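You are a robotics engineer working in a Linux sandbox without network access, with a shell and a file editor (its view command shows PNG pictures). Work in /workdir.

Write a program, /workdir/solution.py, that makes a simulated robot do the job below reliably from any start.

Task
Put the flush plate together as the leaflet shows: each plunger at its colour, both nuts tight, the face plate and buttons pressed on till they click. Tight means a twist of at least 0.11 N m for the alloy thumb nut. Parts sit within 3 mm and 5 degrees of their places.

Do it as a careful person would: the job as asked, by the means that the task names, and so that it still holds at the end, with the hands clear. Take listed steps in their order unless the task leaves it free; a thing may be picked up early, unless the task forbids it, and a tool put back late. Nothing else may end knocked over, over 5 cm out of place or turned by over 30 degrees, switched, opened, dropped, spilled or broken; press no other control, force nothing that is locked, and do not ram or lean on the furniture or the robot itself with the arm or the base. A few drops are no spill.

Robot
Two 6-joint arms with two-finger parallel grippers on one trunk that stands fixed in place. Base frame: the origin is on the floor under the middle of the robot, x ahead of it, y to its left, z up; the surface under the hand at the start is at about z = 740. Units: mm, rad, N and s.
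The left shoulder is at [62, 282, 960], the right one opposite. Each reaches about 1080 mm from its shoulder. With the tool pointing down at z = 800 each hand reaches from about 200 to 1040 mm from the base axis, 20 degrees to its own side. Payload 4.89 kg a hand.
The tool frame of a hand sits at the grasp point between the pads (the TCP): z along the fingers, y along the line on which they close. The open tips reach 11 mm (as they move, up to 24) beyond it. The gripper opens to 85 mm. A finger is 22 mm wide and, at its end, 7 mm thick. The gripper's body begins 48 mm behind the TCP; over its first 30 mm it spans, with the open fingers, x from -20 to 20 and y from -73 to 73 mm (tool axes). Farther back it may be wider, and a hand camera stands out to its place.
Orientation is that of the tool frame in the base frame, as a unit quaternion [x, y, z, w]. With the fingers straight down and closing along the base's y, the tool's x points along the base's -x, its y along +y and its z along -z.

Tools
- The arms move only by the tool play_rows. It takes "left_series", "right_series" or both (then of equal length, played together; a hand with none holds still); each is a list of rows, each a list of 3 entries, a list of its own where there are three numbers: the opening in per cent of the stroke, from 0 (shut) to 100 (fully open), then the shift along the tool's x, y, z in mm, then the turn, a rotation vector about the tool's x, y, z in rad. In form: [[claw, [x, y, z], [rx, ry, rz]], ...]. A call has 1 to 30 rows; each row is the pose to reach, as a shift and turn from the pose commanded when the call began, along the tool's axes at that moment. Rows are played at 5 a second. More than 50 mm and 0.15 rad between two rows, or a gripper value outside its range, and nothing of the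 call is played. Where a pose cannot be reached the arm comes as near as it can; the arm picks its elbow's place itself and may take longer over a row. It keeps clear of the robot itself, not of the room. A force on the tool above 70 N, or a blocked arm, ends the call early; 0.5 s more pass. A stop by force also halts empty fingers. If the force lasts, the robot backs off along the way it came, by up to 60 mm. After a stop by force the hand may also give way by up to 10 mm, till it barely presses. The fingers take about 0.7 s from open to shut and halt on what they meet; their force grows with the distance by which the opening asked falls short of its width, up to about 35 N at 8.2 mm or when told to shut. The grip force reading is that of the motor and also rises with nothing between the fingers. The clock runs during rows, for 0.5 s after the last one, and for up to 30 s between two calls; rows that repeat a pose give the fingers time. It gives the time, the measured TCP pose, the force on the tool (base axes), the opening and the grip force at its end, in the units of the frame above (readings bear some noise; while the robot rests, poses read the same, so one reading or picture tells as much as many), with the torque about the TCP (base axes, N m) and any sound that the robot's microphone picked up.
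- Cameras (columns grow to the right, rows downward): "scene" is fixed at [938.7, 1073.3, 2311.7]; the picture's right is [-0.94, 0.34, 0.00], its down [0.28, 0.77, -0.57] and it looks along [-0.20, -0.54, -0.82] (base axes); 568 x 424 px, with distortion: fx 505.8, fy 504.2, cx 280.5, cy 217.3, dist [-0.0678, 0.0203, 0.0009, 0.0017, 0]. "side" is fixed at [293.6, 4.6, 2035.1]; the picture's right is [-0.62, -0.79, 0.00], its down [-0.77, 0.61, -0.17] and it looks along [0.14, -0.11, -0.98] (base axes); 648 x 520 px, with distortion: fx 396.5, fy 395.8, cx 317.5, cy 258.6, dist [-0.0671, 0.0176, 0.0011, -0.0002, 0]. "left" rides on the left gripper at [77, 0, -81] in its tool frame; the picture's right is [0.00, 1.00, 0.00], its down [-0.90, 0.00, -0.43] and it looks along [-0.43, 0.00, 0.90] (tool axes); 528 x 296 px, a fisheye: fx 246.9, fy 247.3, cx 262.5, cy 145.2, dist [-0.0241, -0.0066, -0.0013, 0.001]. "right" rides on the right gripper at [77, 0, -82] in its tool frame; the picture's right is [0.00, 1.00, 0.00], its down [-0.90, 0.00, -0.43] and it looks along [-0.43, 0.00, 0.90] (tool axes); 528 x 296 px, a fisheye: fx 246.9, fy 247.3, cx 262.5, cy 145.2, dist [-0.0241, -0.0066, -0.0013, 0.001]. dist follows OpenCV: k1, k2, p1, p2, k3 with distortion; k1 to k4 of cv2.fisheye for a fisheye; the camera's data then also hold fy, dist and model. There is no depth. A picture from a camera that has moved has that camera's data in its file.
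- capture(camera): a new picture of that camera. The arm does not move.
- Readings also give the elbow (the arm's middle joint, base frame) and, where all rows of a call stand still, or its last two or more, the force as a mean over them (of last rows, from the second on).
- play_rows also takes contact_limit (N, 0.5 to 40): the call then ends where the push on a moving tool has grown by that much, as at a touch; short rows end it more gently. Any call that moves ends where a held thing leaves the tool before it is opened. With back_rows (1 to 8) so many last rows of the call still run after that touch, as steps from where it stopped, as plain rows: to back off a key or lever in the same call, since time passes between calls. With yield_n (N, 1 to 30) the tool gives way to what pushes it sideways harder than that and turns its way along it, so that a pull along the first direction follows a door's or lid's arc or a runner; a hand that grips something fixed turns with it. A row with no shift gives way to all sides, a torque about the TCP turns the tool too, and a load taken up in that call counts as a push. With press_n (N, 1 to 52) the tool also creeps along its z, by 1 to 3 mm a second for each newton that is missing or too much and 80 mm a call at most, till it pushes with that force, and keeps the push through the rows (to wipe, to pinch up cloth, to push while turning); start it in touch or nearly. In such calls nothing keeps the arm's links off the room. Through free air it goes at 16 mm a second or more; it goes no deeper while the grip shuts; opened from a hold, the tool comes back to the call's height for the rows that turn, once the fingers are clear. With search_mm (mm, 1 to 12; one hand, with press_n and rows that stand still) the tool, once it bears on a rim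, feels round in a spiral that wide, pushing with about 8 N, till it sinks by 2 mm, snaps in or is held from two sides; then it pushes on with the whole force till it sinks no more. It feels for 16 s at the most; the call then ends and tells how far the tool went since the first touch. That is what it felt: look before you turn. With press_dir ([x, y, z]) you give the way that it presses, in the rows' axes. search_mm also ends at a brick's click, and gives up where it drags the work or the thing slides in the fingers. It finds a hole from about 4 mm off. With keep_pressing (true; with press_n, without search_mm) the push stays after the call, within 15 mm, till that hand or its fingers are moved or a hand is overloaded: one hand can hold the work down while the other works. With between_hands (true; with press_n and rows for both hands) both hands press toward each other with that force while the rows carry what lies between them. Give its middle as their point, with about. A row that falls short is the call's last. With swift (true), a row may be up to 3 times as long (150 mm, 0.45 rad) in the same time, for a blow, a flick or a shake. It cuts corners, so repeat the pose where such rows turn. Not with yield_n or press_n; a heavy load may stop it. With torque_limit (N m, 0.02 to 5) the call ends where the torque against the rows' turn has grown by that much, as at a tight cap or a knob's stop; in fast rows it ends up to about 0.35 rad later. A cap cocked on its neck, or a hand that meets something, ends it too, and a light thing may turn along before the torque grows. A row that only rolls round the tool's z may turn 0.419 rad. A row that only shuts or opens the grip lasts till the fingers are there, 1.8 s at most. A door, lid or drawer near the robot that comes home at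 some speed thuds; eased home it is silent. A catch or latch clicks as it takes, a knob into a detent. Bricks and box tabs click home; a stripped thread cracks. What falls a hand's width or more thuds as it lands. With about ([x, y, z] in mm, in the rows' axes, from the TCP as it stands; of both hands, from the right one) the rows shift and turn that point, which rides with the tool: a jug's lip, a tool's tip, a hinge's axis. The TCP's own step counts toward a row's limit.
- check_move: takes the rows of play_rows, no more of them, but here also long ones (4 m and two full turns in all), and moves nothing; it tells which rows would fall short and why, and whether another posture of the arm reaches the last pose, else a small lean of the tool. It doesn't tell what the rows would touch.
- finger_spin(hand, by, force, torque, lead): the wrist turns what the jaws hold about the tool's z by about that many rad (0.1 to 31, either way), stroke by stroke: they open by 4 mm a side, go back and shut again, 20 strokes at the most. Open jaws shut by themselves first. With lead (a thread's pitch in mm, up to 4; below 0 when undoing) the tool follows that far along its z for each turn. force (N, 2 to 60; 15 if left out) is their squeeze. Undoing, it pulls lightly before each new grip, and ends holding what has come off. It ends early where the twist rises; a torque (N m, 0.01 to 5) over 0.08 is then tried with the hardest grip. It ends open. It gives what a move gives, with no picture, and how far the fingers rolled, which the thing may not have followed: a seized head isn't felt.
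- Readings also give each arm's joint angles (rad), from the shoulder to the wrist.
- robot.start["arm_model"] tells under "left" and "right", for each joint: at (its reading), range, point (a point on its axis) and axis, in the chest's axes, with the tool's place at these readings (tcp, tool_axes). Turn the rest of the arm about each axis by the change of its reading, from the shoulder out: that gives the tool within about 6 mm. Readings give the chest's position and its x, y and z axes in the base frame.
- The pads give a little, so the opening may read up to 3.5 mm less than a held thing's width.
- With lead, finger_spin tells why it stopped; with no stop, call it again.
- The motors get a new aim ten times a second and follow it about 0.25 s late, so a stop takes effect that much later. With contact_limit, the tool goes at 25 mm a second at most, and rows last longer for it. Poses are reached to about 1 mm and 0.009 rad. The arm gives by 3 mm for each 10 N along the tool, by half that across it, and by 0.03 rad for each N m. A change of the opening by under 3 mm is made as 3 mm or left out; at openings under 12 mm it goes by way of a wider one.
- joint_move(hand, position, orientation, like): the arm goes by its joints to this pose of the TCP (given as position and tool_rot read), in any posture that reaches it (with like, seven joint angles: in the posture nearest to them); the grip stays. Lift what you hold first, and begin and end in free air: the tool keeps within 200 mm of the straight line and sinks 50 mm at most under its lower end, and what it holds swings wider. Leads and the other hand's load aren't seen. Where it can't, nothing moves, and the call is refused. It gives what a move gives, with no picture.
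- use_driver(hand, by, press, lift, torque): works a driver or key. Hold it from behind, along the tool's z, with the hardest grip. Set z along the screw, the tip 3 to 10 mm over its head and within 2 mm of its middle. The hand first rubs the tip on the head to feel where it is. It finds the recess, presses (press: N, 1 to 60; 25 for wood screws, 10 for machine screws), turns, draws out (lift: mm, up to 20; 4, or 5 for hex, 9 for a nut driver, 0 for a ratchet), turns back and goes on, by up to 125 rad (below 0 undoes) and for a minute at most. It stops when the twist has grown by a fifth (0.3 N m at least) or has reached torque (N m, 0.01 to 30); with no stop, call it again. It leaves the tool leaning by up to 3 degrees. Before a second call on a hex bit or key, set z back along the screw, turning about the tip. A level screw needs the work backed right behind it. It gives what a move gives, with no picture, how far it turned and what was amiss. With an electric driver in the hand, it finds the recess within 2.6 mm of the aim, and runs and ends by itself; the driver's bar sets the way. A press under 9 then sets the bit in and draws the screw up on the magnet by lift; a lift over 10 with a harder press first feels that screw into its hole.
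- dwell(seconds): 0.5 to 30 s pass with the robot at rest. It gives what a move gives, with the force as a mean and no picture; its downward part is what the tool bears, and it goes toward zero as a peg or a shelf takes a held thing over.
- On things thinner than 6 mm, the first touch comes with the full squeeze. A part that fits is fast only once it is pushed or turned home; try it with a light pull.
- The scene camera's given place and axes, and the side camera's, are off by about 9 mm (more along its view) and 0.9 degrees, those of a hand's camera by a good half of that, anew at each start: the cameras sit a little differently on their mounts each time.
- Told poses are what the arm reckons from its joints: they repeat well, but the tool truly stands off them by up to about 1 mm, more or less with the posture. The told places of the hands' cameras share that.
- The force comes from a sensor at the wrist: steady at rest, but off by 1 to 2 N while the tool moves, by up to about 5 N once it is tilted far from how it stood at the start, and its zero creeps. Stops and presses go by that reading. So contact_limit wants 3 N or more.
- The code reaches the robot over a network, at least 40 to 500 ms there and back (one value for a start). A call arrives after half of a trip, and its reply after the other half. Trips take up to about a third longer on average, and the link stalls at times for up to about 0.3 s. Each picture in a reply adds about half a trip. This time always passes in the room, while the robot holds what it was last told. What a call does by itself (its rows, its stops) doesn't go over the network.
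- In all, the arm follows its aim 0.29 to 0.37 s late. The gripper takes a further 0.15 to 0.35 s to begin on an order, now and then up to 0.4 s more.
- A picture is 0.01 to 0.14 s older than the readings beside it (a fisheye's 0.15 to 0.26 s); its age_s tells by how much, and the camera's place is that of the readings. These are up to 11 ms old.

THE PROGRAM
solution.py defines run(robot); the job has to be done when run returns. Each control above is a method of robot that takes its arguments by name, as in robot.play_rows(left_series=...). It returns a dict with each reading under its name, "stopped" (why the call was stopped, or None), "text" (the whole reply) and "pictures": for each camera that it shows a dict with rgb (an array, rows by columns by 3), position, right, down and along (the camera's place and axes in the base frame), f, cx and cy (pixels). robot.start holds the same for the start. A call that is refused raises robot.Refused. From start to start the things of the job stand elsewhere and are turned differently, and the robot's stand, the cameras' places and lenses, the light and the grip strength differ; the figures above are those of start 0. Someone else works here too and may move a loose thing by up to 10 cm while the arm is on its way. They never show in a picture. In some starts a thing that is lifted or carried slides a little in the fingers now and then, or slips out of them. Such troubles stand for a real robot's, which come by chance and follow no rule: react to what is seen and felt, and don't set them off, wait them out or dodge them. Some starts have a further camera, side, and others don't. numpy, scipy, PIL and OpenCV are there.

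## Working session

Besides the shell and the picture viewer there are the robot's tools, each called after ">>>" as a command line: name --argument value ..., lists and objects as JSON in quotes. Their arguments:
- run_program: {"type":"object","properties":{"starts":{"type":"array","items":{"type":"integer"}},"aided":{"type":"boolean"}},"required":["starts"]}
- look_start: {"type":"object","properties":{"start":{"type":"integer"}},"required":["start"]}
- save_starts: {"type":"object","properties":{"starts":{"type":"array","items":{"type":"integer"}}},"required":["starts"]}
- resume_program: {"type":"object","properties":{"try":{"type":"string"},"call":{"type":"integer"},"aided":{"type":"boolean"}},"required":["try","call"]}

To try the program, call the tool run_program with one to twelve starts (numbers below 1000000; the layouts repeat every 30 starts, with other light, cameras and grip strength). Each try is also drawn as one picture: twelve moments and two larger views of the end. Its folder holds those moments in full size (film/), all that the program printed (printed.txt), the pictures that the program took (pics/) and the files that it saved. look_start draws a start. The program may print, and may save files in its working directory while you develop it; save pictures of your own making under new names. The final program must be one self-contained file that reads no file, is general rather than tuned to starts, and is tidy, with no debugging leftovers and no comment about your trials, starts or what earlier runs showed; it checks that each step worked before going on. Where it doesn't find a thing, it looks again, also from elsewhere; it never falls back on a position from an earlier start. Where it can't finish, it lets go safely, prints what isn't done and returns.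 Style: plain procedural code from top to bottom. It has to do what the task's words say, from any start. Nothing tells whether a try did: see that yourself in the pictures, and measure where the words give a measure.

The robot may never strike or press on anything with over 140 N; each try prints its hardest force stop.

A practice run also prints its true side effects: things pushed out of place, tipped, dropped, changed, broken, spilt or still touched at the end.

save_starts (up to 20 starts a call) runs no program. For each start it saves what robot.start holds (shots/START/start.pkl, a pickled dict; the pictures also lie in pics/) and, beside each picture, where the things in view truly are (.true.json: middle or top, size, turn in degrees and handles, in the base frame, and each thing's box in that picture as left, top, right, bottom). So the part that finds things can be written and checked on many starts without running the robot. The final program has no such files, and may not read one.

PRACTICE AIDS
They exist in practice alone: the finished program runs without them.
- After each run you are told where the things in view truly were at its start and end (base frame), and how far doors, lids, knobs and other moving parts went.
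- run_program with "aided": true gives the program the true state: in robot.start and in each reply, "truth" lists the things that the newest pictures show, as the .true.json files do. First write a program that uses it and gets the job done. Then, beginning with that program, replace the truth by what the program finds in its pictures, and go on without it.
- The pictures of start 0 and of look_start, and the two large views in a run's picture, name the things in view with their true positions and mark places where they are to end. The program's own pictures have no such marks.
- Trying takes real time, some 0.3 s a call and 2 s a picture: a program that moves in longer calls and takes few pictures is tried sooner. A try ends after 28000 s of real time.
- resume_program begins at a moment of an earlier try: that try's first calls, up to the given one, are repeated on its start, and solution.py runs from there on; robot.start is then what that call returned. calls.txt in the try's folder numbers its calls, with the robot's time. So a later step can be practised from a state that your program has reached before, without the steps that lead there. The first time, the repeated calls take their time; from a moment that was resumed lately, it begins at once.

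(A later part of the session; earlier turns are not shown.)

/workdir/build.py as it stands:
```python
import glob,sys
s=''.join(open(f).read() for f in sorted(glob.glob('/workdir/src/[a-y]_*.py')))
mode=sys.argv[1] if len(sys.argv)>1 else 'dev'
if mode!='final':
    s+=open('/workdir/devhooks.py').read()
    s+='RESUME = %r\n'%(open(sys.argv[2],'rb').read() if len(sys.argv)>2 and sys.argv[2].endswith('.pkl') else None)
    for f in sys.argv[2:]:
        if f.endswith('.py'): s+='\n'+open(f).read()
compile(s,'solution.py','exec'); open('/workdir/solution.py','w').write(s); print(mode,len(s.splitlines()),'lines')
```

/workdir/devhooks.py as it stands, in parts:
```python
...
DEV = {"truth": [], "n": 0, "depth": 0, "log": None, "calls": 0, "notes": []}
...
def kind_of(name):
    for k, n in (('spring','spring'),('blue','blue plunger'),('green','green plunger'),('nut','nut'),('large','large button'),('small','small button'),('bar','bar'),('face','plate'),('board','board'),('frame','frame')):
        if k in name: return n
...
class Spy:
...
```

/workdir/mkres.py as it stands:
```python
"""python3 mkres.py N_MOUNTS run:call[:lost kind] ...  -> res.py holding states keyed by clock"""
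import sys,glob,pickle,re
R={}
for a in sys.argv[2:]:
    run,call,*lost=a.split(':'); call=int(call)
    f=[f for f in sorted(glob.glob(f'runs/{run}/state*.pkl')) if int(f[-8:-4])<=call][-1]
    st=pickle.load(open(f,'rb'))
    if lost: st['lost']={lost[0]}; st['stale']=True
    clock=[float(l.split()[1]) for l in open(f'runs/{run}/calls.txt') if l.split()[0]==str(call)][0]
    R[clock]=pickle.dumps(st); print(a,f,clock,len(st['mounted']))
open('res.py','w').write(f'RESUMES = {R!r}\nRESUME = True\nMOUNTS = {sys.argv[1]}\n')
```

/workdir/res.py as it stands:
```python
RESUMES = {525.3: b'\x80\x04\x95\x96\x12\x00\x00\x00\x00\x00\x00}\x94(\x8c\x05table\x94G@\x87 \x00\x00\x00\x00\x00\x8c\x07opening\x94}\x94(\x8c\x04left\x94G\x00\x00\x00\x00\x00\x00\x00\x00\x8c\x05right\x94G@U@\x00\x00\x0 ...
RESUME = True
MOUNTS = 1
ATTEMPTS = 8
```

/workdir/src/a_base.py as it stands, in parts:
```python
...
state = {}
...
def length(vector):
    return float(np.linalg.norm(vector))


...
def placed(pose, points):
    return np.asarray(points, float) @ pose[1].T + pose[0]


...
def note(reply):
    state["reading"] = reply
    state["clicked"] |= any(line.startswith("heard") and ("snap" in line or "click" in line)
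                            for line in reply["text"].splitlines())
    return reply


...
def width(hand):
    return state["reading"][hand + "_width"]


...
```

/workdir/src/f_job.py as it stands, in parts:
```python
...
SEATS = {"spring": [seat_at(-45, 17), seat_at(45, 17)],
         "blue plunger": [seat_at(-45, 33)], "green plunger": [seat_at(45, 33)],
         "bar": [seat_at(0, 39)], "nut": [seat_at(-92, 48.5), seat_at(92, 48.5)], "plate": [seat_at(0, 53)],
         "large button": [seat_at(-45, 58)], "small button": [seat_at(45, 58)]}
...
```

```bash
cd /workdir; sed -n 155,161p runs/014_start139/calls.txt | cut -c1-150; python3 mkres.py 0 014_start139:158; cat > xq.py <<'EOF'
def yaws(hand, seat):
    state["robot"].capture(camera=hand); middle = placed(state["frame"], seat[0])
    f = [t for t in DEV["truth"] if kind_of(t["name"]) == "frame"][0]
    n = [t for t in DEV["truth"] if kind_of(t["name"]) == "nut" and length(t["centre"] - middle) < 25]
    return f"frame {f['yaw']} {f['centre'][:2]} nut {n and (n[0]['yaw'] - f['yaw'], n[0]['centre'][2])}"
def start_x(robot):
    DEV["log"] = open("log.txt", "w")
    saved = pickle.loads(list(RESUMES.values())[0])
    state.update(saved, robot=Spy(robot), reading=robot.start, lost={}, held=None)
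    state["opening"]["left"] = width("left")
    return "left", SEATS["nut"][0]
def sp(hand, seat, by, torque, force=20, lead=0.8):
    r = note(state["robot"].finger_spin(hand=hand, by=by, force=force, torque=torque, lead=lead)); state["opening"][hand] = width(hand)
    print("spin", torque, [l[:70] for l in r["text"].split("\n") if l.startswith(("fingers", "strokes", "stopped", "heard"))], yaws(hand, seat))
EOF
cat > xr.py <<'EOF'
def run(robot):
    hand, seat = start_x(robot)
    print(yaws(hand, seat))
    sp(hand, seat, 31, 0.05)
    for t in (0.05, 0.07, 0.09, 0.11, 0.13, 0.16, 0.16, 0.19, 0.22, 0.26, 0.3):
        sp(hand, seat, 1.0, t)
EOF
python3 build.py dev res.py xq.py xr.py
```

```text
155 335.8 s finger_spin
156 336.7 s play_rows
157 397.9 s finger_spin
158 398.8 s play_rows
159 434.7 s finger_spin
160 436.0 s play_rows
161 436.9 s play_rows
014_start139:158 runs/014_start139/state0140.pkl 398.8 5
dev 1815 lines
```

>>> resume_program --try "014_start139" --call 158 --aided true

```text
start 139: the program ran to its end; ended at 573 s after 25 calls; force stops 0; side effects: none; picture: runs/019_start139/film.png
truly, at the start (base frame, mm): mounting frame middle [696.0, 0.0, 767.0], turned -95.0 degrees; retaining bar middle [814.0, 315.0, 753.0], turned 0.0 degrees; return spring middle [501.0, 376.0, 757.0], turned 171.0 degrees; blue plunger middle [727.0, 493.0, 763.0], turned 92.0 degrees; return spring middle [398.0, 302.0, 753.0], turned 65.0 degrees; green plunger middle [604.0, 321.0, 772.0], turned 55.0 degrees; face plate middle [701.0, -300.0, 755.0], turned 178.0 degrees; alloy thumb nut middle [526.0, 486.0, 750.0], turned -179.0 degrees; large flush button middle [525.0, -160.0, 759.0], turned 63.0 degrees; alloy thumb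 nut middle [552.0, 264.0, 754.0], turned -20.0 degrees; small flush button middle [503.0, -376.0, 758.0], turned 108.0 degrees; flush plate fittings board middle [652.0, -281.0, 744.0], turned -87.0 degrees; flush plate parts board middle [662.0, 336.0, 755.0], turned -92.0 degrees
truly, at the end (base frame, mm): mounting frame middle [695.0, 1.0, 767.0], turned -96.0 degrees; retaining bar middle [696.0, 1.0, 779.0], turned -96.0 degrees; return spring middle [700.0, 46.0, 757.0], turned 12.0 degrees; blue plunger middle [701.0, 46.0, 773.0], turned -19.0 degrees; return spring middle [691.0, -44.0, 757.0], turned -30.0 degrees; green plunger middle [691.0, -44.0, 773.0], turned -41.0 degrees; face plate middle [701.0, -300.0, 755.0], turned 178.0 degrees; alloy thumb nut middle [526.0, 486.0, 750.0], turned -179.0 degrees; large flush button middle [525.0, -160.0, 759.0], turned 63.0 degrees; alloy thumb nut middle [705.0, 93.0, 788.0], turned -144.0 degrees; small flush button middle [503.0, -376.0, 758.0], turned 108.0 degrees; flush plate leaflet middle [935.0, 62.0, 873.0], turned -90.0 degrees; flush plate parts board middle [662.0, 336.0, 755.0], turned -92.0 degrees; flush plate fittings board middle [652.0, -281.0, 744.0], turned -87.0 degrees
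frame -95.0 [696.0, 0.0] nut (268.0, 789.0)
spin 0.05 ['fingers rolled: 4.869', 'strokes: 4', 'stopped: the twist at the wrist rose to the torque asked for'] frame -95.0 [696.0, 1.0] nut (-31.0, 788.0)
spin 0.05 ['fingers rolled: 0.0', 'strokes: 2', 'stopped: the twist at the wrist rose to the torque asked for'] frame -95.0 [696.0, 1.0] nut (-35.0, 788.0)
spin 0.07 ['fingers rolled: 0.0', 'strokes: 2', 'stopped: the twist at the wrist rose to the torque asked for'] frame -95.0 [696.0, 1.0] nut (-40.0, 788.0)
spin 0.09 ['fingers rolled: 0.0', 'strokes: 2', 'stopped: the twist at the wrist rose to the torque asked for'] frame -95.0 [696.0, 1.0] nut (-42.0, 788.0)
spin 0.11 ['fingers rolled: 0.017', 'strokes: 2', 'stopped: the twist at the wrist rose to the torque asked for'] frame -95.0 [696.0, 1.0] nut (-42.0, 788.0)
spin 0.13 ['fingers rolled: 0.0', 'strokes: 2', 'stopped: the twist at the wrist rose to the torque asked for'] frame -95.0 [696.0, 1.0] nut (-44.0, 788.0)
spin 0.16 ['fingers rolled: 0.017', 'strokes: 2', 'stopped: the twist at the wrist rose to the torque asked for'] frame -95.0 [696.0, 1.0] nut (-45.0, 788.0)
spin 0.16 ['fingers rolled: 0.017', 'strokes: 2', 'stopped: the twist at the wrist rose to the torque asked for'] frame -95.0 [696.0, 1.0] nut (-47.0, 788.0)
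spin 0.19 ['fingers rolled: 0.0', 'strokes: 2', 'stopped: the twist at the wrist rose to the torque asked for'] frame -96.0 [696.0, 1.0] nut (-46.0, 788.0)
spin 0.22 ['fingers rolled: 0.0', 'strokes: 2', 'stopped: the twist at the wrist rose to the torque asked for'] frame -96.0 [696.0, 1.0] nut (-46.0, 788.0)
spin 0.26 ['fingers rolled: 0.0', 'strokes: 2', 'stopped: the twist at the wrist rose to the torque asked for'] frame -96.0 [696.0, 1.0] nut (-46.0, 788.0)
spin 0.3 ['fingers rolled: 0.995', 'strokes: 3'] frame -96.0 [695.0, 1.0] nut (-48.0, 788.0)
```

```bash
cd /workdir; grep -l "tighten False" runs/*/log.txt; grep -h "finger_spin.*stopped" runs/01[3-8]*/log.txt | grep -o "stopped[^']*" | sort | uniq -c; cat > xr.py <<'EOF'
def run(robot):
    hand, seat = start_x(robot)
    sp(hand, seat, 31, 0.14)
    sp(hand, seat, 0.6, 0.22, lead=0.8)
    sp(hand, seat, 0.6, 0.22, lead=0.8)
    sp(hand, seat, 0.6, 0.4, lead=0.8)
    for t in (0.08, 0.11, 0.14, 0.17, 0.2):
        sp(hand, seat, -0.5, t, lead=-0.8)
EOF
python3 build.py dev res.py xq.py xr.py
```

```text
runs/014_start149/log.txt
      2 stopped: it has come off its thread and is still held
      2 stopped: the grip shut on nothing
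     82 stopped: the twist at the wrist rose to the torque asked for
dev 1817 lines
```

>>> resume_program --try "014_start139" --call 158 --aided true

```text
start 139: the program ran to its end; ended at 524 s after 18 calls; force stops 0; side effects: none; picture: runs/020_start139/film.png
truly, at the start (base frame, mm): mounting frame middle [696.0, 0.0, 767.0], turned -95.0 degrees; retaining bar middle [814.0, 315.0, 753.0], turned 0.0 degrees; return spring middle [501.0, 376.0, 757.0], turned 171.0 degrees; blue plunger middle [727.0, 493.0, 763.0], turned 92.0 degrees; return spring middle [398.0, 302.0, 753.0], turned 65.0 degrees; green plunger middle [604.0, 321.0, 772.0], turned 55.0 degrees; face plate middle [701.0, -300.0, 755.0], turned 178.0 degrees; alloy thumb nut middle [526.0, 486.0, 750.0], turned -179.0 degrees; large flush button middle [525.0, -160.0, 759.0], turned 63.0 degrees; alloy thumb nut middle [552.0, 264.0, 754.0], turned -20.0 degrees; small flush button middle [503.0, -376.0, 758.0], turned 108.0 degrees; flush plate fittings board middle [652.0, -281.0, 744.0], turned -87.0 degrees; flush plate parts board middle [662.0, 336.0, 755.0], turned -92.0 degrees
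truly, at the end (base frame, mm): mounting frame middle [696.0, 1.0, 767.0], turned -95.0 degrees; retaining bar middle [696.0, 1.0, 779.0], turned -95.0 degrees; return spring middle [700.0, 46.0, 757.0], turned 12.0 degrees; blue plunger middle [700.0, 46.0, 773.0], turned -18.0 degrees; return spring middle [691.0, -44.0, 757.0], turned -30.0 degrees; green plunger middle [691.0, -43.0, 773.0], turned -40.0 degrees; face plate middle [701.0, -300.0, 755.0], turned 178.0 degrees; alloy thumb nut middle [526.0, 486.0, 750.0], turned -179.0 degrees; large flush button middle [525.0, -160.0, 759.0], turned 63.0 degrees; alloy thumb nut middle [704.0, 93.0, 788.0], turned -107.0 degrees; small flush button middle [503.0, -376.0, 758.0], turned 108.0 degrees; flush plate leaflet middle [935.0, 62.0, 873.0], turned -90.0 degrees; flush plate parts board middle [662.0, 336.0, 755.0], turned -92.0 degrees; flush plate fittings board middle [652.0, -281.0, 744.0], turned -87.0 degrees
spin 0.14 ['fingers rolled: 4.957', 'strokes: 4', 'stopped: the twist at the wrist rose to the torque asked for'] frame -95.0 [696.0, 1.0] nut (-32.0, 788.0)
spin 0.22 ['fingers rolled: 0.017', 'strokes: 2', 'stopped: the twist at the wrist rose to the torque asked for'] frame -95.0 [696.0, 1.0] nut (-43.0, 788.0)
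spin 0.22 ['fingers rolled: 0.0', 'strokes: 2', 'stopped: the twist at the wrist rose to the torque asked for'] frame -95.0 [696.0, 1.0] nut (-46.0, 788.0)
spin 0.4 ['fingers rolled: 0.593', 'strokes: 1'] frame -95.0 [696.0, 1.0] nut (-47.0, 788.0)
spin 0.08 ['fingers rolled: 0.0', 'strokes: 2', 'stopped: the twist at the wrist rose to the torque asked for'] frame -95.0 [696.0, 1.0] nut (-45.0, 788.0)
spin 0.11 ['fingers rolled: 0.0', 'strokes: 2', 'stopped: the twist at the wrist rose to the torque asked for'] frame -95.0 [696.0, 1.0] nut (-44.0, 788.0)
spin 0.14 ['fingers rolled: -0.017', 'strokes: 2', 'stopped: the twist at the wrist rose to the torque asked for'] frame -95.0 [696.0, 1.0] nut (-42.0, 788.0)
spin 0.17 ['fingers rolled: -0.017', 'strokes: 2', 'stopped: the twist at the wrist rose to the torque asked for'] frame -95.0 [696.0, 1.0] nut (-38.0, 788.0)
spin 0.2 ['fingers rolled: -0.506', 'strokes: 1'] frame -95.0 [696.0, 1.0] nut (-12.0, 788.0)
```

```bash
cd /workdir && ls && wc -l src/*.py && cat build.py && cat ed.py && cat inject.py
```

```text
build.py
collect.py
devhooks.py
devlib.py
dv.py
ed.py
ev.sh
explore1.py
explore2.py
explore3.py
explore4.py
explore5.py
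explore6.py
explore7.py
explore8.py
geo.py
inject.py
lg.sh
lv.py
mkres.py
p1.py
p2.py
p3.py
pics
res.py
runs
sh.sh
shots
solution.py
src
st.py
start0
t1.py
t10.py
t11.py
t12.py
t13.py
t14.py
t15.py
t16.py
t17.py
t18.py
t19.py
t2.py
t20.py
t21.py
t22.py
t23.py
t24.py
t25.py
t26.py
t27.py
t28.py
t29.py
t3.py
t30.py
t4.py
t5.py
t6.py
t7.py
t8.py
t9.py
truth.py
v
vw.py
xq.py
xr.py
  244 src/a_base.py
  294 src/b_vision.py
  282 src/c_survey.py
  241 src/d_plan.py
  293 src/e_moves.py
  314 src/f_job.py
 1668 total
import glob,sys
s=''.join(open(f).read() for f in sorted(glob.glob('/workdir/src/[a-y]_*.py')))
mode=sys.argv[1] if len(sys.argv)>1 else 'dev'
if mode!='final':
    s+=open('/workdir/devhooks.py').read()
    s+='RESUME = %r\n'%(open(sys.argv[2],'rb').read() if len(sys.argv)>2 and sys.argv[2].endswith('.pkl') else None)
    for f in sys.argv[2:]:
        if f.endswith('.py'): s+='\n'+open(f).read()
compile(s,'solution.py','exec'); open('/workdir/solution.py','w').write(s); print(mode,len(s.splitlines()),'lines')
def sub(f,a,b,n=1):
    s=open(f).read(); assert s.count(a)>=1,(f,a); assert n!=1 or s.count(a)==1,(f,a,s.count(a)); open(f,'w').write(s.replace(a,b))
def fn(f,name,text):
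    """replace a top-level function"""
    import re
    s=open(f).read(); a=s.index('def '+name+'('); m=re.search(r'\n\n\n|\n*\Z',s[a:]); open(f,'w').write(s[:a]+text.strip('\n')+s[a+m.start():])
A,B,C,D,E,F=['src/'+n for n in ('a_base.py','b_vision.py','c_survey.py','d_plan.py','e_moves.py','f_job.py')]
_carry = carry
CH = {}
ATTEMPTS = 14
def chance(): return CH.setdefault("rng", np.random.default_rng(int(abs(state["frame"][0][0] * 1000)) % 100000))
def carry(hand, goal):
    rng = chance()
    kind = state["held"]["kind"]
    odds = {"bar": 0.4, "nut": 0.3, "plate": 0.4}.get(kind, 0.5 if kind in BUTTONS else 0.25)
    if sys._getframe(1).f_code.co_name == "insert" and CH.get("n", 0) < 3 + (kind in PRESSED) and kind not in CH and rng.random() < odds:
        CH["n"] = CH.get("n", 0) + 1; CH[kind] = 1
        mode = rng.random()
        if mode < 0.25: there = raised(goal, 4), 
        else:
            back = (measured(hand)[0] - goal[0]) * [1, 1, 0]
            r = min(length(back), 5 + (200 if kind == "plate" else 110) * rng.random() ** 1.3)
            there = within_reach(hand, at_height((goal[0] + r * unit(back), goal[1]), state["table"] + CARRY)),
        there = there[0][0], turn(rng.normal(0, 0.04 if kind not in ROUND else 0.15, 3)) @ there[0][1]
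        _carry(hand, there)
        if state["held"]:
            w = state["held"]["grasp"]["width"]; grip(hand, w + 7); grip(hand, 0)
            T = state["robot"].capture(camera=hand)
            LOG("INJECTED DROP", kind, "offset", np.round(there[0] - goal[0]), [(t["centre"], t["tilt"], np.round(placed(inverse(state["frame"]), t["centre"]))) for t in DEV["truth"] if kind_of(t["name"]) == kind])
            DEV["notes"].append("DROP")
        return holding(hand) and False
    return _carry(hand, goal)
_locate = locate
def locate(kind):
    thing = _locate(kind)
    if thing and kind in BUTTONS + ["nut"] and "flip" + kind not in CH and tilt(thing["pose"]) < 0.01:
        CH["flip" + kind] = 1
        if chance().random() < (0.6 if kind == "nut" else 0.12):
            thing.update(pose=compose(thing["pose"], (np.zeros(3), DOWN)), known=True); LOG("INJECTED FLIP"); DEV["notes"].append("FLIP")
    return thing
_tighten = tighten
def tighten(hand, seat):
    r = _tighten(hand, seat)
    if r and "torque" not in CH and chance().random() < 0.3:
        CH["torque"] = 1
        g = GRIPS["nut"]; middle = placed(state["frame"], seat[0])
        tool = upright_tool(hand, middle + (g["tips"] + tip_depth(g["width"])) * UP, 0)
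        state["opening"][hand] = 35; travel(hand, raised(tool, 25), 100); lower(hand, tool, 0); grip(hand, 0)
        def yaws():
            state["robot"].capture(camera=hand)
            return [(t["name"][:8], t["yaw"]) for t in DEV["truth"] if kind_of(t["name"]) == "frame" or kind_of(t["name"]) == "nut" and length(t["centre"] - middle) < 8]
        zero = state["reading"][hand + "_wrist_torque"][2]; LOG("TORQUE start", zero, yaws()); base = measured(hand)
        for k in range(1, 14):
            play(hand, [(base[0], base[1] @ turn([0, 0, 0.015 * k]))] * 3)
            t = state["reading"][hand + "_wrist_torque"][2] - zero
            LOG("TORQUE", round(np.degrees(turn_vector(base[1].T @ measured(hand)[1])[2]), 1), round(t, 3), yaws() if abs(t) > 0.07 else "")
            if abs(t) > 0.15: break
        let_go(hand, 35)
    return r
```

```bash
cd /workdir && cat src/a_base.py && cat src/e_moves.py
```

```text
from itertools import product

import cv2
import numpy as np
from scipy import ndimage
from scipy.spatial.transform import Rotation

UP = np.array([0.0, 0.0, 1.0])
DOWN = np.diag([-1.0, 1.0, -1.0])
SIDE = {"left": 1, "right": -1}
STROKE = 85.0
CARRY = 125.0
state = {}


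# ---------------------------------------------------------------- geometry

def turn(vector):
    return Rotation.from_rotvec(vector).as_matrix()


def turn_vector(matrix):
    return Rotation.from_matrix(matrix).as_rotvec()


def yawed(angle):
    return turn([0, 0, angle])


def length(vector):
    return float(np.linalg.norm(vector))


def unit(vector):
    return np.asarray(vector, float) / (length(vector) + 1e-12)


def wrapped(angle):
    return (angle + np.pi) % (2 * np.pi) - np.pi


def angle_between(a, b):
    return float(np.arctan2(length(np.cross(a, b)), np.dot(a, b)))


def swing(a, b):
    """The least turn that brings direction a to direction b."""
    axis = np.cross(a, b)
    return turn(unit(axis if length(axis) > 1e-9 else [1, 0, 0]) * angle_between(a, b))


def compose(a, b):
    """A pose is a pair: position and rotation matrix."""
    return a[0] + a[1] @ b[0], a[1] @ b[1]


def inverse(a):
    return -a[1].T @ a[0], a[1].T


def placed(pose, points):
    return np.asarray(points, float) @ pose[1].T + pose[0]


def raised(pose, height):
    return pose[0] + height * UP, pose[1]


def at_height(pose, z):
    return raised(pose, z - pose[0][2])


# ---------------------------------------------------------------- arms

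def note(reply):
    state["reading"] = reply
    state["clicked"] |= any(line.startswith("heard") and ("snap" in line or "click" in line)
                            for line in reply["text"].splitlines())
    return reply


def measured(hand):
    reading = state["reading"]
    return (np.array(reading[hand + "_position"], float),
            Rotation.from_quat(reading[hand + "_tool_rot"]).as_matrix())


def width(hand):
    return state["reading"][hand + "_width"]


def tip_depth(opening):
    """How far the finger tips reach beyond the TCP at this opening."""
    return float(np.interp(opening, [0, 17, 34, 46, 59, 72, 85], [23.8, 24.2, 23.0, 21.3, 18.9, 15.4, 10.7]))


def posture(hand, pose):
    """The arm's bearing, its stretch, the roll of its last joint and its wrist centres."""
    position, rotation = pose
    shoulder = state["shoulder"][hand]
    wrist = position - 242 * rotation[:, 2]
    out = wrist - shoulder
    bearing = np.arctan2(out[1], out[0]) + SIDE[hand] * np.arcsin(133.3 / max(134.0, length(out[:2])))
    across = np.array([-np.sin(bearing), np.cos(bearing), 0])
    link = unit(np.cross(rotation[:, 2], across))
    middle = wrist - 100 * link
    inner = middle + SIDE[hand] * 133.3 * across
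    roll = np.arctan2(np.cross(link, rotation[:, 0]) @ rotation[:, 2], -link @ rotation[:, 0])
    return {"bearing": bearing, "stretch": length(inner - shoulder), "roll": roll,
            "wrists": np.array([wrist, middle, inner]), "sideways": abs(rotation[:, 2] @ across)}


def reachable(hand, pose, spare=6.0):
    arm = posture(hand, pose)
    return 190 < arm["stretch"] < 816 - spare and abs(arm["roll"]) < 2.98 and arm["sideways"] < 0.9


def upright_tool(hand, position, roll=0.0):
    """The fingers straight down, rolled by so much from the middle of the last joint's range."""
    position = np.array(position, float)
    return position, yawed(posture(hand, (position, DOWN))["bearing"] + roll) @ DOWN


def lean_and_yaw(hand, pose):
    """A tool's lean and its yaw, the latter counted the way that the last joint can turn."""
    lean = swing(-UP, pose[1][:, 2])
    level = lean.T @ pose[1] @ DOWN
    arm = posture(hand, pose)
    near = arm["bearing"] + arm["roll"]
    return turn_vector(lean), near + wrapped(np.arctan2(level[1, 0], level[0, 0]) - near)


def poses_between(hand, a, b, step):
    lean_a, yaw_a = lean_and_yaw(hand, a)
    lean_b, yaw_b = lean_and_yaw(hand, b)
    shift, lean, yaw = length(b[0] - a[0]), length(lean_b - lean_a), abs(yaw_b - yaw_a)
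    only_roll = shift < 1e-6 and lean < 1e-6
    count = max(1, int(np.ceil(yaw / 0.41 if only_roll else max(shift / step, (lean + yaw) / 0.145))))
    return [(a[0] + s * (b[0] - a[0]),
             turn(lean_a + s * (lean_b - lean_a)) @ yawed(yaw_a + s * (yaw_b - yaw_a)) @ DOWN)
            for s in np.arange(1, count + 1) / count]


def play(hand, poses, **options):
    """Plays poses as rows, in as many calls as they need."""
    while True:
        poses, rows = poses_between(hand, measured(hand), poses[0], 48.1) + poses[1:], []
        for pose in poses[:30]:
            shift, rotation = compose(inverse(measured(hand)), pose)
            if rows and length(turn_vector(rotation)) > 2.7:
                break
            rows.append([100 * state["opening"][hand] / STROKE, shift.tolist(), turn_vector(rotation).tolist()])
        reply = note(state["robot"].play_rows(**{hand + "_series": rows}, **options))
        if reply["stopped"] or len(rows) == len(poses) or not is_at(hand, poses[len(rows) - 1], 3.0):
            return reply
        poses = poses[len(rows):]


def is_at(hand, pose, leeway=1.0):
    shift, rotation = compose(inverse(measured(hand)), pose)
    return length(shift) < 5 * leeway and length(turn_vector(rotation)) < 0.04 * leeway


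def move(hand, *goals, step=48.0, rest=0, **options):
    poses, last = [], measured(hand)
    for goal in goals:
        poses += poses_between(hand, last, goal, step)
        last = goal
    return play(hand, poses + [last] * rest, **options)


def grip(hand, opening):
    opening = float(np.clip(opening, 0, STROKE))
    if opening != state["opening"][hand]:
        state["opening"][hand] = opening
        play(hand, [measured(hand)])


def within_reach(hand, pose):
    """The pose, drawn toward the shoulder as far as needed."""
    toward = unit((state["shoulder"][hand] - pose[0]) * [1, 1, 0])
    for shift in range(0, 400, 2):
        if posture(hand, (pose[0] + shift * toward, pose[1]))["stretch"] < 810:
            break
    return pose[0] + shift * toward, pose[1]


def travel(hand, goal, height=CARRY, by_way_of=None):
    """Goes up to a height above the table, across and down to the goal, and tells whether it got there."""
    here = measured(hand)
    top, over = (within_reach(hand, at_height(pose, max(pose[0][2], state["table"] + height)))
                 for pose in (here, goal))
    goals = [top] if top[0][2] > here[0][2] + 2 else []
    if by_way_of is not None:
        goals.append((np.array([*by_way_of, top[0][2]]), top[1]))
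    last = goals[-1] if goals else here
    lean, yaw = lean_and_yaw(hand, last)
    missing = lean_and_yaw(hand, over)[1] - yaw
    extra = np.sign(missing) * max(0.0, abs(missing) - 0.145 * length(over[0] - last[0]) / 48)
    if abs(extra) > 0.3 and by_way_of is None:
        goals.append((last[0], turn(lean) @ yawed(yaw + extra) @ DOWN))
    if over[0][2] > goal[0][2] + 2:
        goals.append(over)
    return not move(hand, *goals, goal, rest=1)["stopped"] and is_at(hand, goal, 2.0)


def park(hand):
    goal = upright_tool(hand, state["shoulder"][hand] + [400, SIDE[hand] * 90, 30])
    if not is_at(hand, goal, 4.0):
        travel(hand, goal, 150)


def begin(robot):
    start = robot.start
    state.clear()
    state.update(robot=robot, reading=start, table=740.0, opening={}, shoulder={}, mount={}, held=None,
                 things=[], mounted=[], lost={}, frame=None, leaflet=None, surveys=0, stale=False, clicked=False)
    for hand in SIDE:
        base = np.array(start["arm_model"][hand]["point"][0])
        state["shoulder"][hand] = np.array(start["chest position"]) + base @ np.array(start["chest axes"])
        state["opening"][hand] = STROKE
        picture = start["pictures"][hand]
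        state["mount"][hand] = (camera_axes(picture).T @ (picture["position"] - measured(hand)[0]), np.eye(3))


# ---------------------------------------------------------------- cameras

def camera_axes(picture):
    return turn(turn_vector(np.array([picture["right"], picture["down"], picture["along"]]).T))


def look(hand):
    picture = state["robot"].capture(camera=hand)["pictures"][hand]
    return prepared({"hand": hand, "image": picture["rgb"].astype(np.float32), "told": camera_axes(picture),
                     "tool": measured(hand), "opening": width(hand), "dist": np.array(picture["dist"]),
                     "focal": np.array([picture["f"], picture["fy"]]),
                     "middle": np.array([picture["cx"], picture["cy"]])})


def aiming(hand, target, distance, roll=0.0, lean=0.0):
    """A tool pose with the target in the middle of the picture; a lean over 0 looks more from the side."""
    rotation = upright_tool(hand, target, roll)[1] @ turn([0, -lean, 0])
    eye = np.array(target, float) - distance * rotation @ [-0.43, 0, 0.90]
    return within_reach(hand, (eye - rotation @ [77, 0, -81], rotation))


# ---------------------------------------------------------------- looking about

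def take_over(hand):
    """Gets the other hand out of the way."""
    for other in SIDE:
        if other != hand:
            park(other)


def views_from_above(hand):
    """Four pictures of the hand's half of the table, from other places at each survey."""
    take_over(hand)
    state["opening"][hand] = STROKE
    rotation = DOWN @ turn([0, 0.26, 0])
    shift = [(0, 0, 0), (-40, 30, -30), (30, -30, -20)][state["surveys"] % 3]
    views = []
    for x, y in ((480, 460), (750, 460), (750, 170), (480, 170)):
        camera = np.array([x, SIDE[hand] * y, state["table"] + 390]) + shift
        travel(hand, within_reach(hand, (camera - rotation @ [77, 0, -81], rotation)), 260)
        views.append(past_fingers(look(hand)))
    return views


def calibrate(hand):
    """Finds how the hand's camera truly sits, from pictures of the frame taken all round it."""
    take_over(hand)
    views = []
    for distance, roll, lean in ((190, -1.9, 0), (260, -1, -0.3), (190, 0, 0.35), (170, 0, -0.3), (190, 1, 0.35),
                                 (190, 1.9, 0)):
        travel(hand, aiming(hand, state["frame"][0] + 10 * UP, distance, roll, lean), 100)
        views.append(look(hand))
    views = [views[k] for k in (2, 3, 1, 4, 0, 5)]
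    told, chance, found = state["mount"][hand], np.random.default_rng(0), []
    while len(found) < 10 and all(entry[0] < 0.64 for entry in found):
        stray = chance.normal(0, 4, (2, 3)) * bool(found)
        state["mount"][hand], pose = (told[0] + stray[0], told[1]), (state["frame"][0] + stray[1], state["frame"][1])
        for count, reaches in ((2, (16, 12, 9, 6)), (4, (12, 9, 6, 4)), (6, (9, 6, 4, 3)), (6, (2, 1.5, 1.5))):
            used = [past_fingers(view, int(reaches[0] / 2 + 1)) for view in views[:count]]
            pose = fit(used, SHAPES["frame"], at_height(pose, state["table"]), [8, 8, 0.3, 0, 0, 0.04], reaches, True)
        found.append((support(used, SHAPES["frame"], pose), at_height(pose, state["table"]), state["mount"][hand]))
    sure, pose, mount = max(found, key=lambda entry: entry[0])
    if sure > 0.5:
        state["frame"] = pose
    state["mount"][hand] = mount if sure > 0.5 else told
    return sure > 0.5


def past_mounted(view):
    """The view without the fingers, the held part and the mounted parts that hide the frame or the plate."""
    things = [thing for thing in mounted() if thing["kind"] in BUTTONS or not is_mounted("plate")]
    hidden = [cloud for thing in things for cloud in clouds(thing["kind"], thing["pose"])]
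    if state["held"]:
        hidden += clouds(state["held"]["kind"], compose(view["tool"], state["held"]["pose"]))
    return without(past_fingers(view), hidden)


def fix_frame(views, reaches=(4, 3, 2, 1.5, 1.5)):
    """Corrects where the frame stands, by its own edges or by the plate on it; False if it isn't there."""
    kind, seat = ("plate", SEATS["plate"][0]) if is_mounted("plate") else ("frame", (np.zeros(3), np.eye(3)))
    views = [past_mounted(view) for view in views]
    pose = fit(views, SHAPES[kind], compose(state["frame"], seat), [3, 3, 0, 0, 0, 0.03], reaches)
    seen = support(views, SHAPES[kind], pose) > 0.45
    if seen:
        state["frame"] = compose(pose, inverse(seat))
    return seen


def find_frame(views):
    """Finds the frame anew, or the plate on it, if the views don't show it where it was."""
    if state["frame"] is None or not fix_frame(views):
        kind, z = ("plate", SEATS["plate"][0][0][2]) if is_mounted("plate") else ("frame", 0)
        pose, sure = find_rectangle(views, kind, [z])
        if pose and (state["frame"] is None or sure > 0.4):
            state["frame"] = at_height(pose, state["table"])
    return state["frame"] is not None


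def survey():
    state.update(surveys=state["surveys"] + 1, stale=False)
    views = [view for hand in SIDE for view in views_from_above(hand)]
    find_frame(views)
    take_stock(views)


def close_views(hand, middle, height, rolls):
    """Pictures of a place with the hand right over it, rolled in turn, so that the camera goes round it."""
    take_over(hand)
    state["opening"][hand] = STROKE
    others = heights(all_but())
    for radius, above in ((75, 25), (110, -55)):
        around = middle + block((-radius, radius), (-radius, radius), (0, 0), 5)
        height = max(height, height_at(others, around).max() - state["table"] + above)
    views = []
    for roll in rolls[::1 if posture(hand, measured(hand))["roll"] < 0 else -1]:
        pose = within_reach(hand, upright_tool(hand, [*middle[:2], state["table"] + height], roll))
        travel(hand, pose, height if views else 100)
        views.append(look(hand))
        if state["reading"]["stopped"]:
            break
    return views


def hand_at(thing):
    """The hand that usually takes this kind of part, or the other one if only that gets there."""
    usual = state["hand for"].get(thing["kind"])
    near = hands_for(thing["pose"][0])
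    return usual if usual in near or not near else near[0]


def like_underside(views, kind, pose):
    """Above 0 if the face that a pose has below shows the wide hole of an underside, below 0 if it doesn't."""
    wide, other, bias = (3.8, 2.4, 0.25) if kind == "nut" else (8.8, 14.0, -0.25)
    z = SHAPES[kind]["cylinders"][0][3]
    views = [view for view in views if unit(placed(inverse(pose), eye(view)[0]) - z * UP)[2] < -0.26]
    if not views:
        return 0.0
    wide, other = (support(views, {"circles": [(0, 0, radius, z, -1)]}, pose) for radius in (wide, other))
    return wide - other + bias


def tell_way_up(views, thing, top):
    """Tells the top of a nut or a button from its underside. On its edge it keeps the way up that was known."""
    position, rotation = thing["pose"]
    ways, on_edge = [thing["pose"], (position, rotation @ DOWN)], abs(rotation[2, 2]) < 0.5
    if on_edge and thing.get("known") and abs(rotation[:, 2] @ top) > 0.5:
        thing["pose"] = max(ways, key=lambda pose: pose[1][:, 2] @ top)
    else:
        thing.update(pose=max(ways, key=lambda pose: like_underside(views, thing["kind"], pose)), known=not on_edge)


def fit_flat_part(views, kind, pose):
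    """Fits the bar or the plate, from tilted poses as well if it doesn't lie where it was thought to."""
    starts = [(raised(pose, lift), [4, 4, 4, 0.05, 0.05, 0.03], (8, 5)) for lift in (-3, 0, 3)]
    starts += [(compose(pose, (lift * UP, turn([roll, pitch, 0]))), [9, 9, 9, 0.2, 0.1, 0.06], (16, 12, 8, 5))
               for lift, roll, pitch in product((0, -14, 14), (0, -0.3, 0.3), (0, -0.2, 0.2))]
    starts += [(compose(pose, (np.array([0, aside, lift]), turn([roll, 0, 0]))), [9, 9, 9, 0.2, 0.1, 0.06], (12, 8, 5))
               for roll, aside, lift in product((-0.7, 0.7, -1.2, 1.2), (0, -8, 8), (0, 10)) if kind == "bar"]
    found = []
    for start, slack, reaches in starts:
        if len(found) < 3 or max(sure for sure, _ in found) < 0.62:
            pose = fit(views, SHAPES[kind], start, slack, (*reaches, 3, 2, 1.5, 1.5))
            found.append((support(views, SHAPES[kind], pose), pose))
    return max(found, key=lambda entry: entry[0])


def inspect(thing, wanted):
    """Looks at a thing from near by, and corrects what it is and how it lies."""
    hand, (middle, attitude) = hand_at({**thing, "kind": wanted}), thing["pose"]
    if wanted in ROUND:
        views = [blanked(past_fingers(view)) for view in close_views(hand, middle, 82, [-1.9, 0, 1.9])]
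        views = [with_edges(view, 2.0 if wanted in BUTTONS else 1.2) for view in views]
        for board in state["things"]:
            if board["kind"] == "board":
                board["pose"] = fit(views, SHAPES["board"], board["pose"], [1, 1, 0, 0, 0, 0.005])
        kinds = next((group for group in (SMALL, BUTTONS) if wanted in group), [wanted])
        thing.update(classified(views, ground(), middle[:2], kinds, True))
        if thing["kind"] in ("nut", *BUTTONS):
            tell_way_up(views, thing, attitude[:, 2])
    else:
        height = max(130, middle[2] - state["table"] + 110)
        views = [past_fingers(view) for view in close_views(hand, middle, height, [-1.5, 0, 1.5])]
        sure, pose = fit_flat_part(views, wanted, thing["pose"])
        thing.update(pose=levelled(pose) if tilt(pose) < 0.02 else pose, likeness={wanted: sure - 0.1})


def search_near(kind, point):
    """Searches round a place from near by, and lists what looks most like a round part of this kind."""
    views = close_views(hand_at({"kind": kind, "pose": (point, DOWN)}), point, 110, [-1.9, 0, 1.9])
    views, floor = [with_edges(blanked(past_fingers(view)), 1.0) for view in views], ground()
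    places = point[:2] + block((-48, 48), (-48, 48), (0, 0), 16.1)[::2, :2]
    sure, pose = max((examine(views, floor, place, kind, False) for place in places), key=lambda entry: entry[0])
    state["things"].append({"kind": kind, "pose": pose, "likeness": {kind: sure}})


def locate(kind):
    """A loose part of this kind, seen from near by; as long as there is none, it is searched for anew."""
    def promise(thing):
        return 3 * thing["likeness"][kind] - 2 * max(thing["likeness"].values())

    for search in range(6):
        misses = 0
        for thing in sorted((thing for thing in state["things"] if kind in thing["likeness"]), key=promise)[::-1][:6]:
            inspect(thing, kind)
            if max(thing["likeness"].values()) < 0.35:
                state["things"] = [other for other in state["things"] if other is not thing]
                misses += 1
            elif thing["kind"] == kind:
                return thing
            if misses > search:
                break
        if search % 3 == 0 and kind in ROUND and kind in state["lost"]:
            search_near(kind, state["lost"][kind])
        else:
            survey()
    return None


# ---------------------------------------------------------------- picking up and setting down

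def lower(hand, goal, beyond, limit=4.0, step=2.0):
    """Goes straight down to a little beyond the goal, or till it touches; tells how far above the goal it ended."""
    start = at_height(goal, measured(hand)[0][2] - step)
    play(hand, [start] + poses_between(hand, start, raised(goal, -beyond), step), contact_limit=limit)
    return measured(hand)[0][2] - goal[0][2]


def rise(hand, height, step=12.0):
    move(hand, within_reach(hand, raised(measured(hand), height)), step=step)


def lose(hand, kind):
    state["lost"][kind] = measured(hand)[0]
    state.update(held=None, stale=True)


def holding(hand):
    """Whether the part is still between the fingers."""
    held = state["held"]
    if held and abs(width(hand) - held["grasp"]["width"]) > 4:
        lose(hand, held["kind"])
        grip(hand, held["grasp"]["leave"])
    return bool(state["held"])


def pick(hand, thing, plan):
    """Takes a part as planned, after a last look that it is still there."""
    kind, tool, grasp = thing["kind"], plan["tool"], plan["grasp"]
    top = np.concatenate(clouds(kind, thing["pose"]))[:, 2].max()
    state["opening"][hand] = grasp["take"]
    above = max(top + 10 - placed(tool, hand_points(grasp)[0])[:, 2].min(), 10)
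    if not travel(hand, within_reach(hand, raised(tool, above))):
        return False
    view = past_fingers(look(hand))
    seen = fit([view], SHAPES[kind], thing["pose"], [0.7, 0.7, 0.3, 0, 0, 0.005])
    if support([view], SHAPES[kind], seen) < 0.28 or length(seen[0] - thing["pose"][0]) > 2.5:
        return False
    if lower(hand, tool, 0, step=3.0) < 3:
        held = compose(inverse(measured(hand)), thing["pose"])
        grip(hand, 0)
        if abs(width(hand) - grasp["width"]) < 2.5:
            state["held"] = {"kind": kind, "hand": hand, "grasp": grasp, "pose": squared(kind, held),
                             "taken at": measured(hand), "known": thing.get("known")}
            state["things"] = [other for other in state["things"] if other is not thing]
            if "plunger" in kind and tilt(thing["pose"]) < 0.3:
                state["things"].append({"kind": "holder", "pose": raised(levelled(thing["pose"]), -12), "likeness": {}})
            aside = way_out(thing)
            if aside.any():
                move(hand, (measured(hand)[0] + aside, measured(hand)[1]), step=3.0)
            rise(hand, 30)
            return holding(hand)
        grip(hand, grasp["take"])
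    rise(hand, above)
    return False


def squared(kind, held):
    """A part's pose in the tool frame once the pads have centred and aligned it; a round one's y is the tool's."""
    position, rotation = held
    if kind in ROUND and abs(rotation[1, 2]) < 0.5:
        axis = unit(rotation[:, 2] * [1, 0, 1])
        rotation = np.c_[np.cross([0, 1, 0], axis), [0, 1, 0], axis]
    across = rotation[:, np.abs(rotation[1]).argmax()]
    rotation = swing(across, [0, np.sign(across[1]), 0]) @ rotation
    return position * [1, 0, 1] - 3.9 * (kind == "plate") * rotation[:, 0], rotation


def let_go(hand, opening):
    grip(hand, opening)
    state["held"] = None
    rise(hand, 35)


def carry(hand, goal):
    """Carries the held part to a pose; a long one is first drawn back, clear of the leaflet, and then turned."""
    here = measured(hand)[0]
    long = state["held"]["kind"] not in ROUND and here[0] > goal[0][0] + 20
    arrived = travel(hand, goal, CARRY, [goal[0][0], here[1]] if long else None)
    return holding(hand) and arrived


def set_down(hand, rotation):
    """Sets the held part down on a free spot, with the tool leaning so."""
    held = state["held"]
    tool = free_place(hand, rotation)
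    carry(hand, within_reach(hand, raised(tool, 18)))
    if holding(hand):
        lower(hand, tool, 6, limit=3.0)
        pose = compose(measured(hand), held["pose"])
        state["things"].append({"kind": held["kind"], "pose": pose, "likeness": {held["kind"]: 1.0},
                                "known": held["known"], "moved": True})
        let_go(hand, held["grasp"]["width"] + 16)
```

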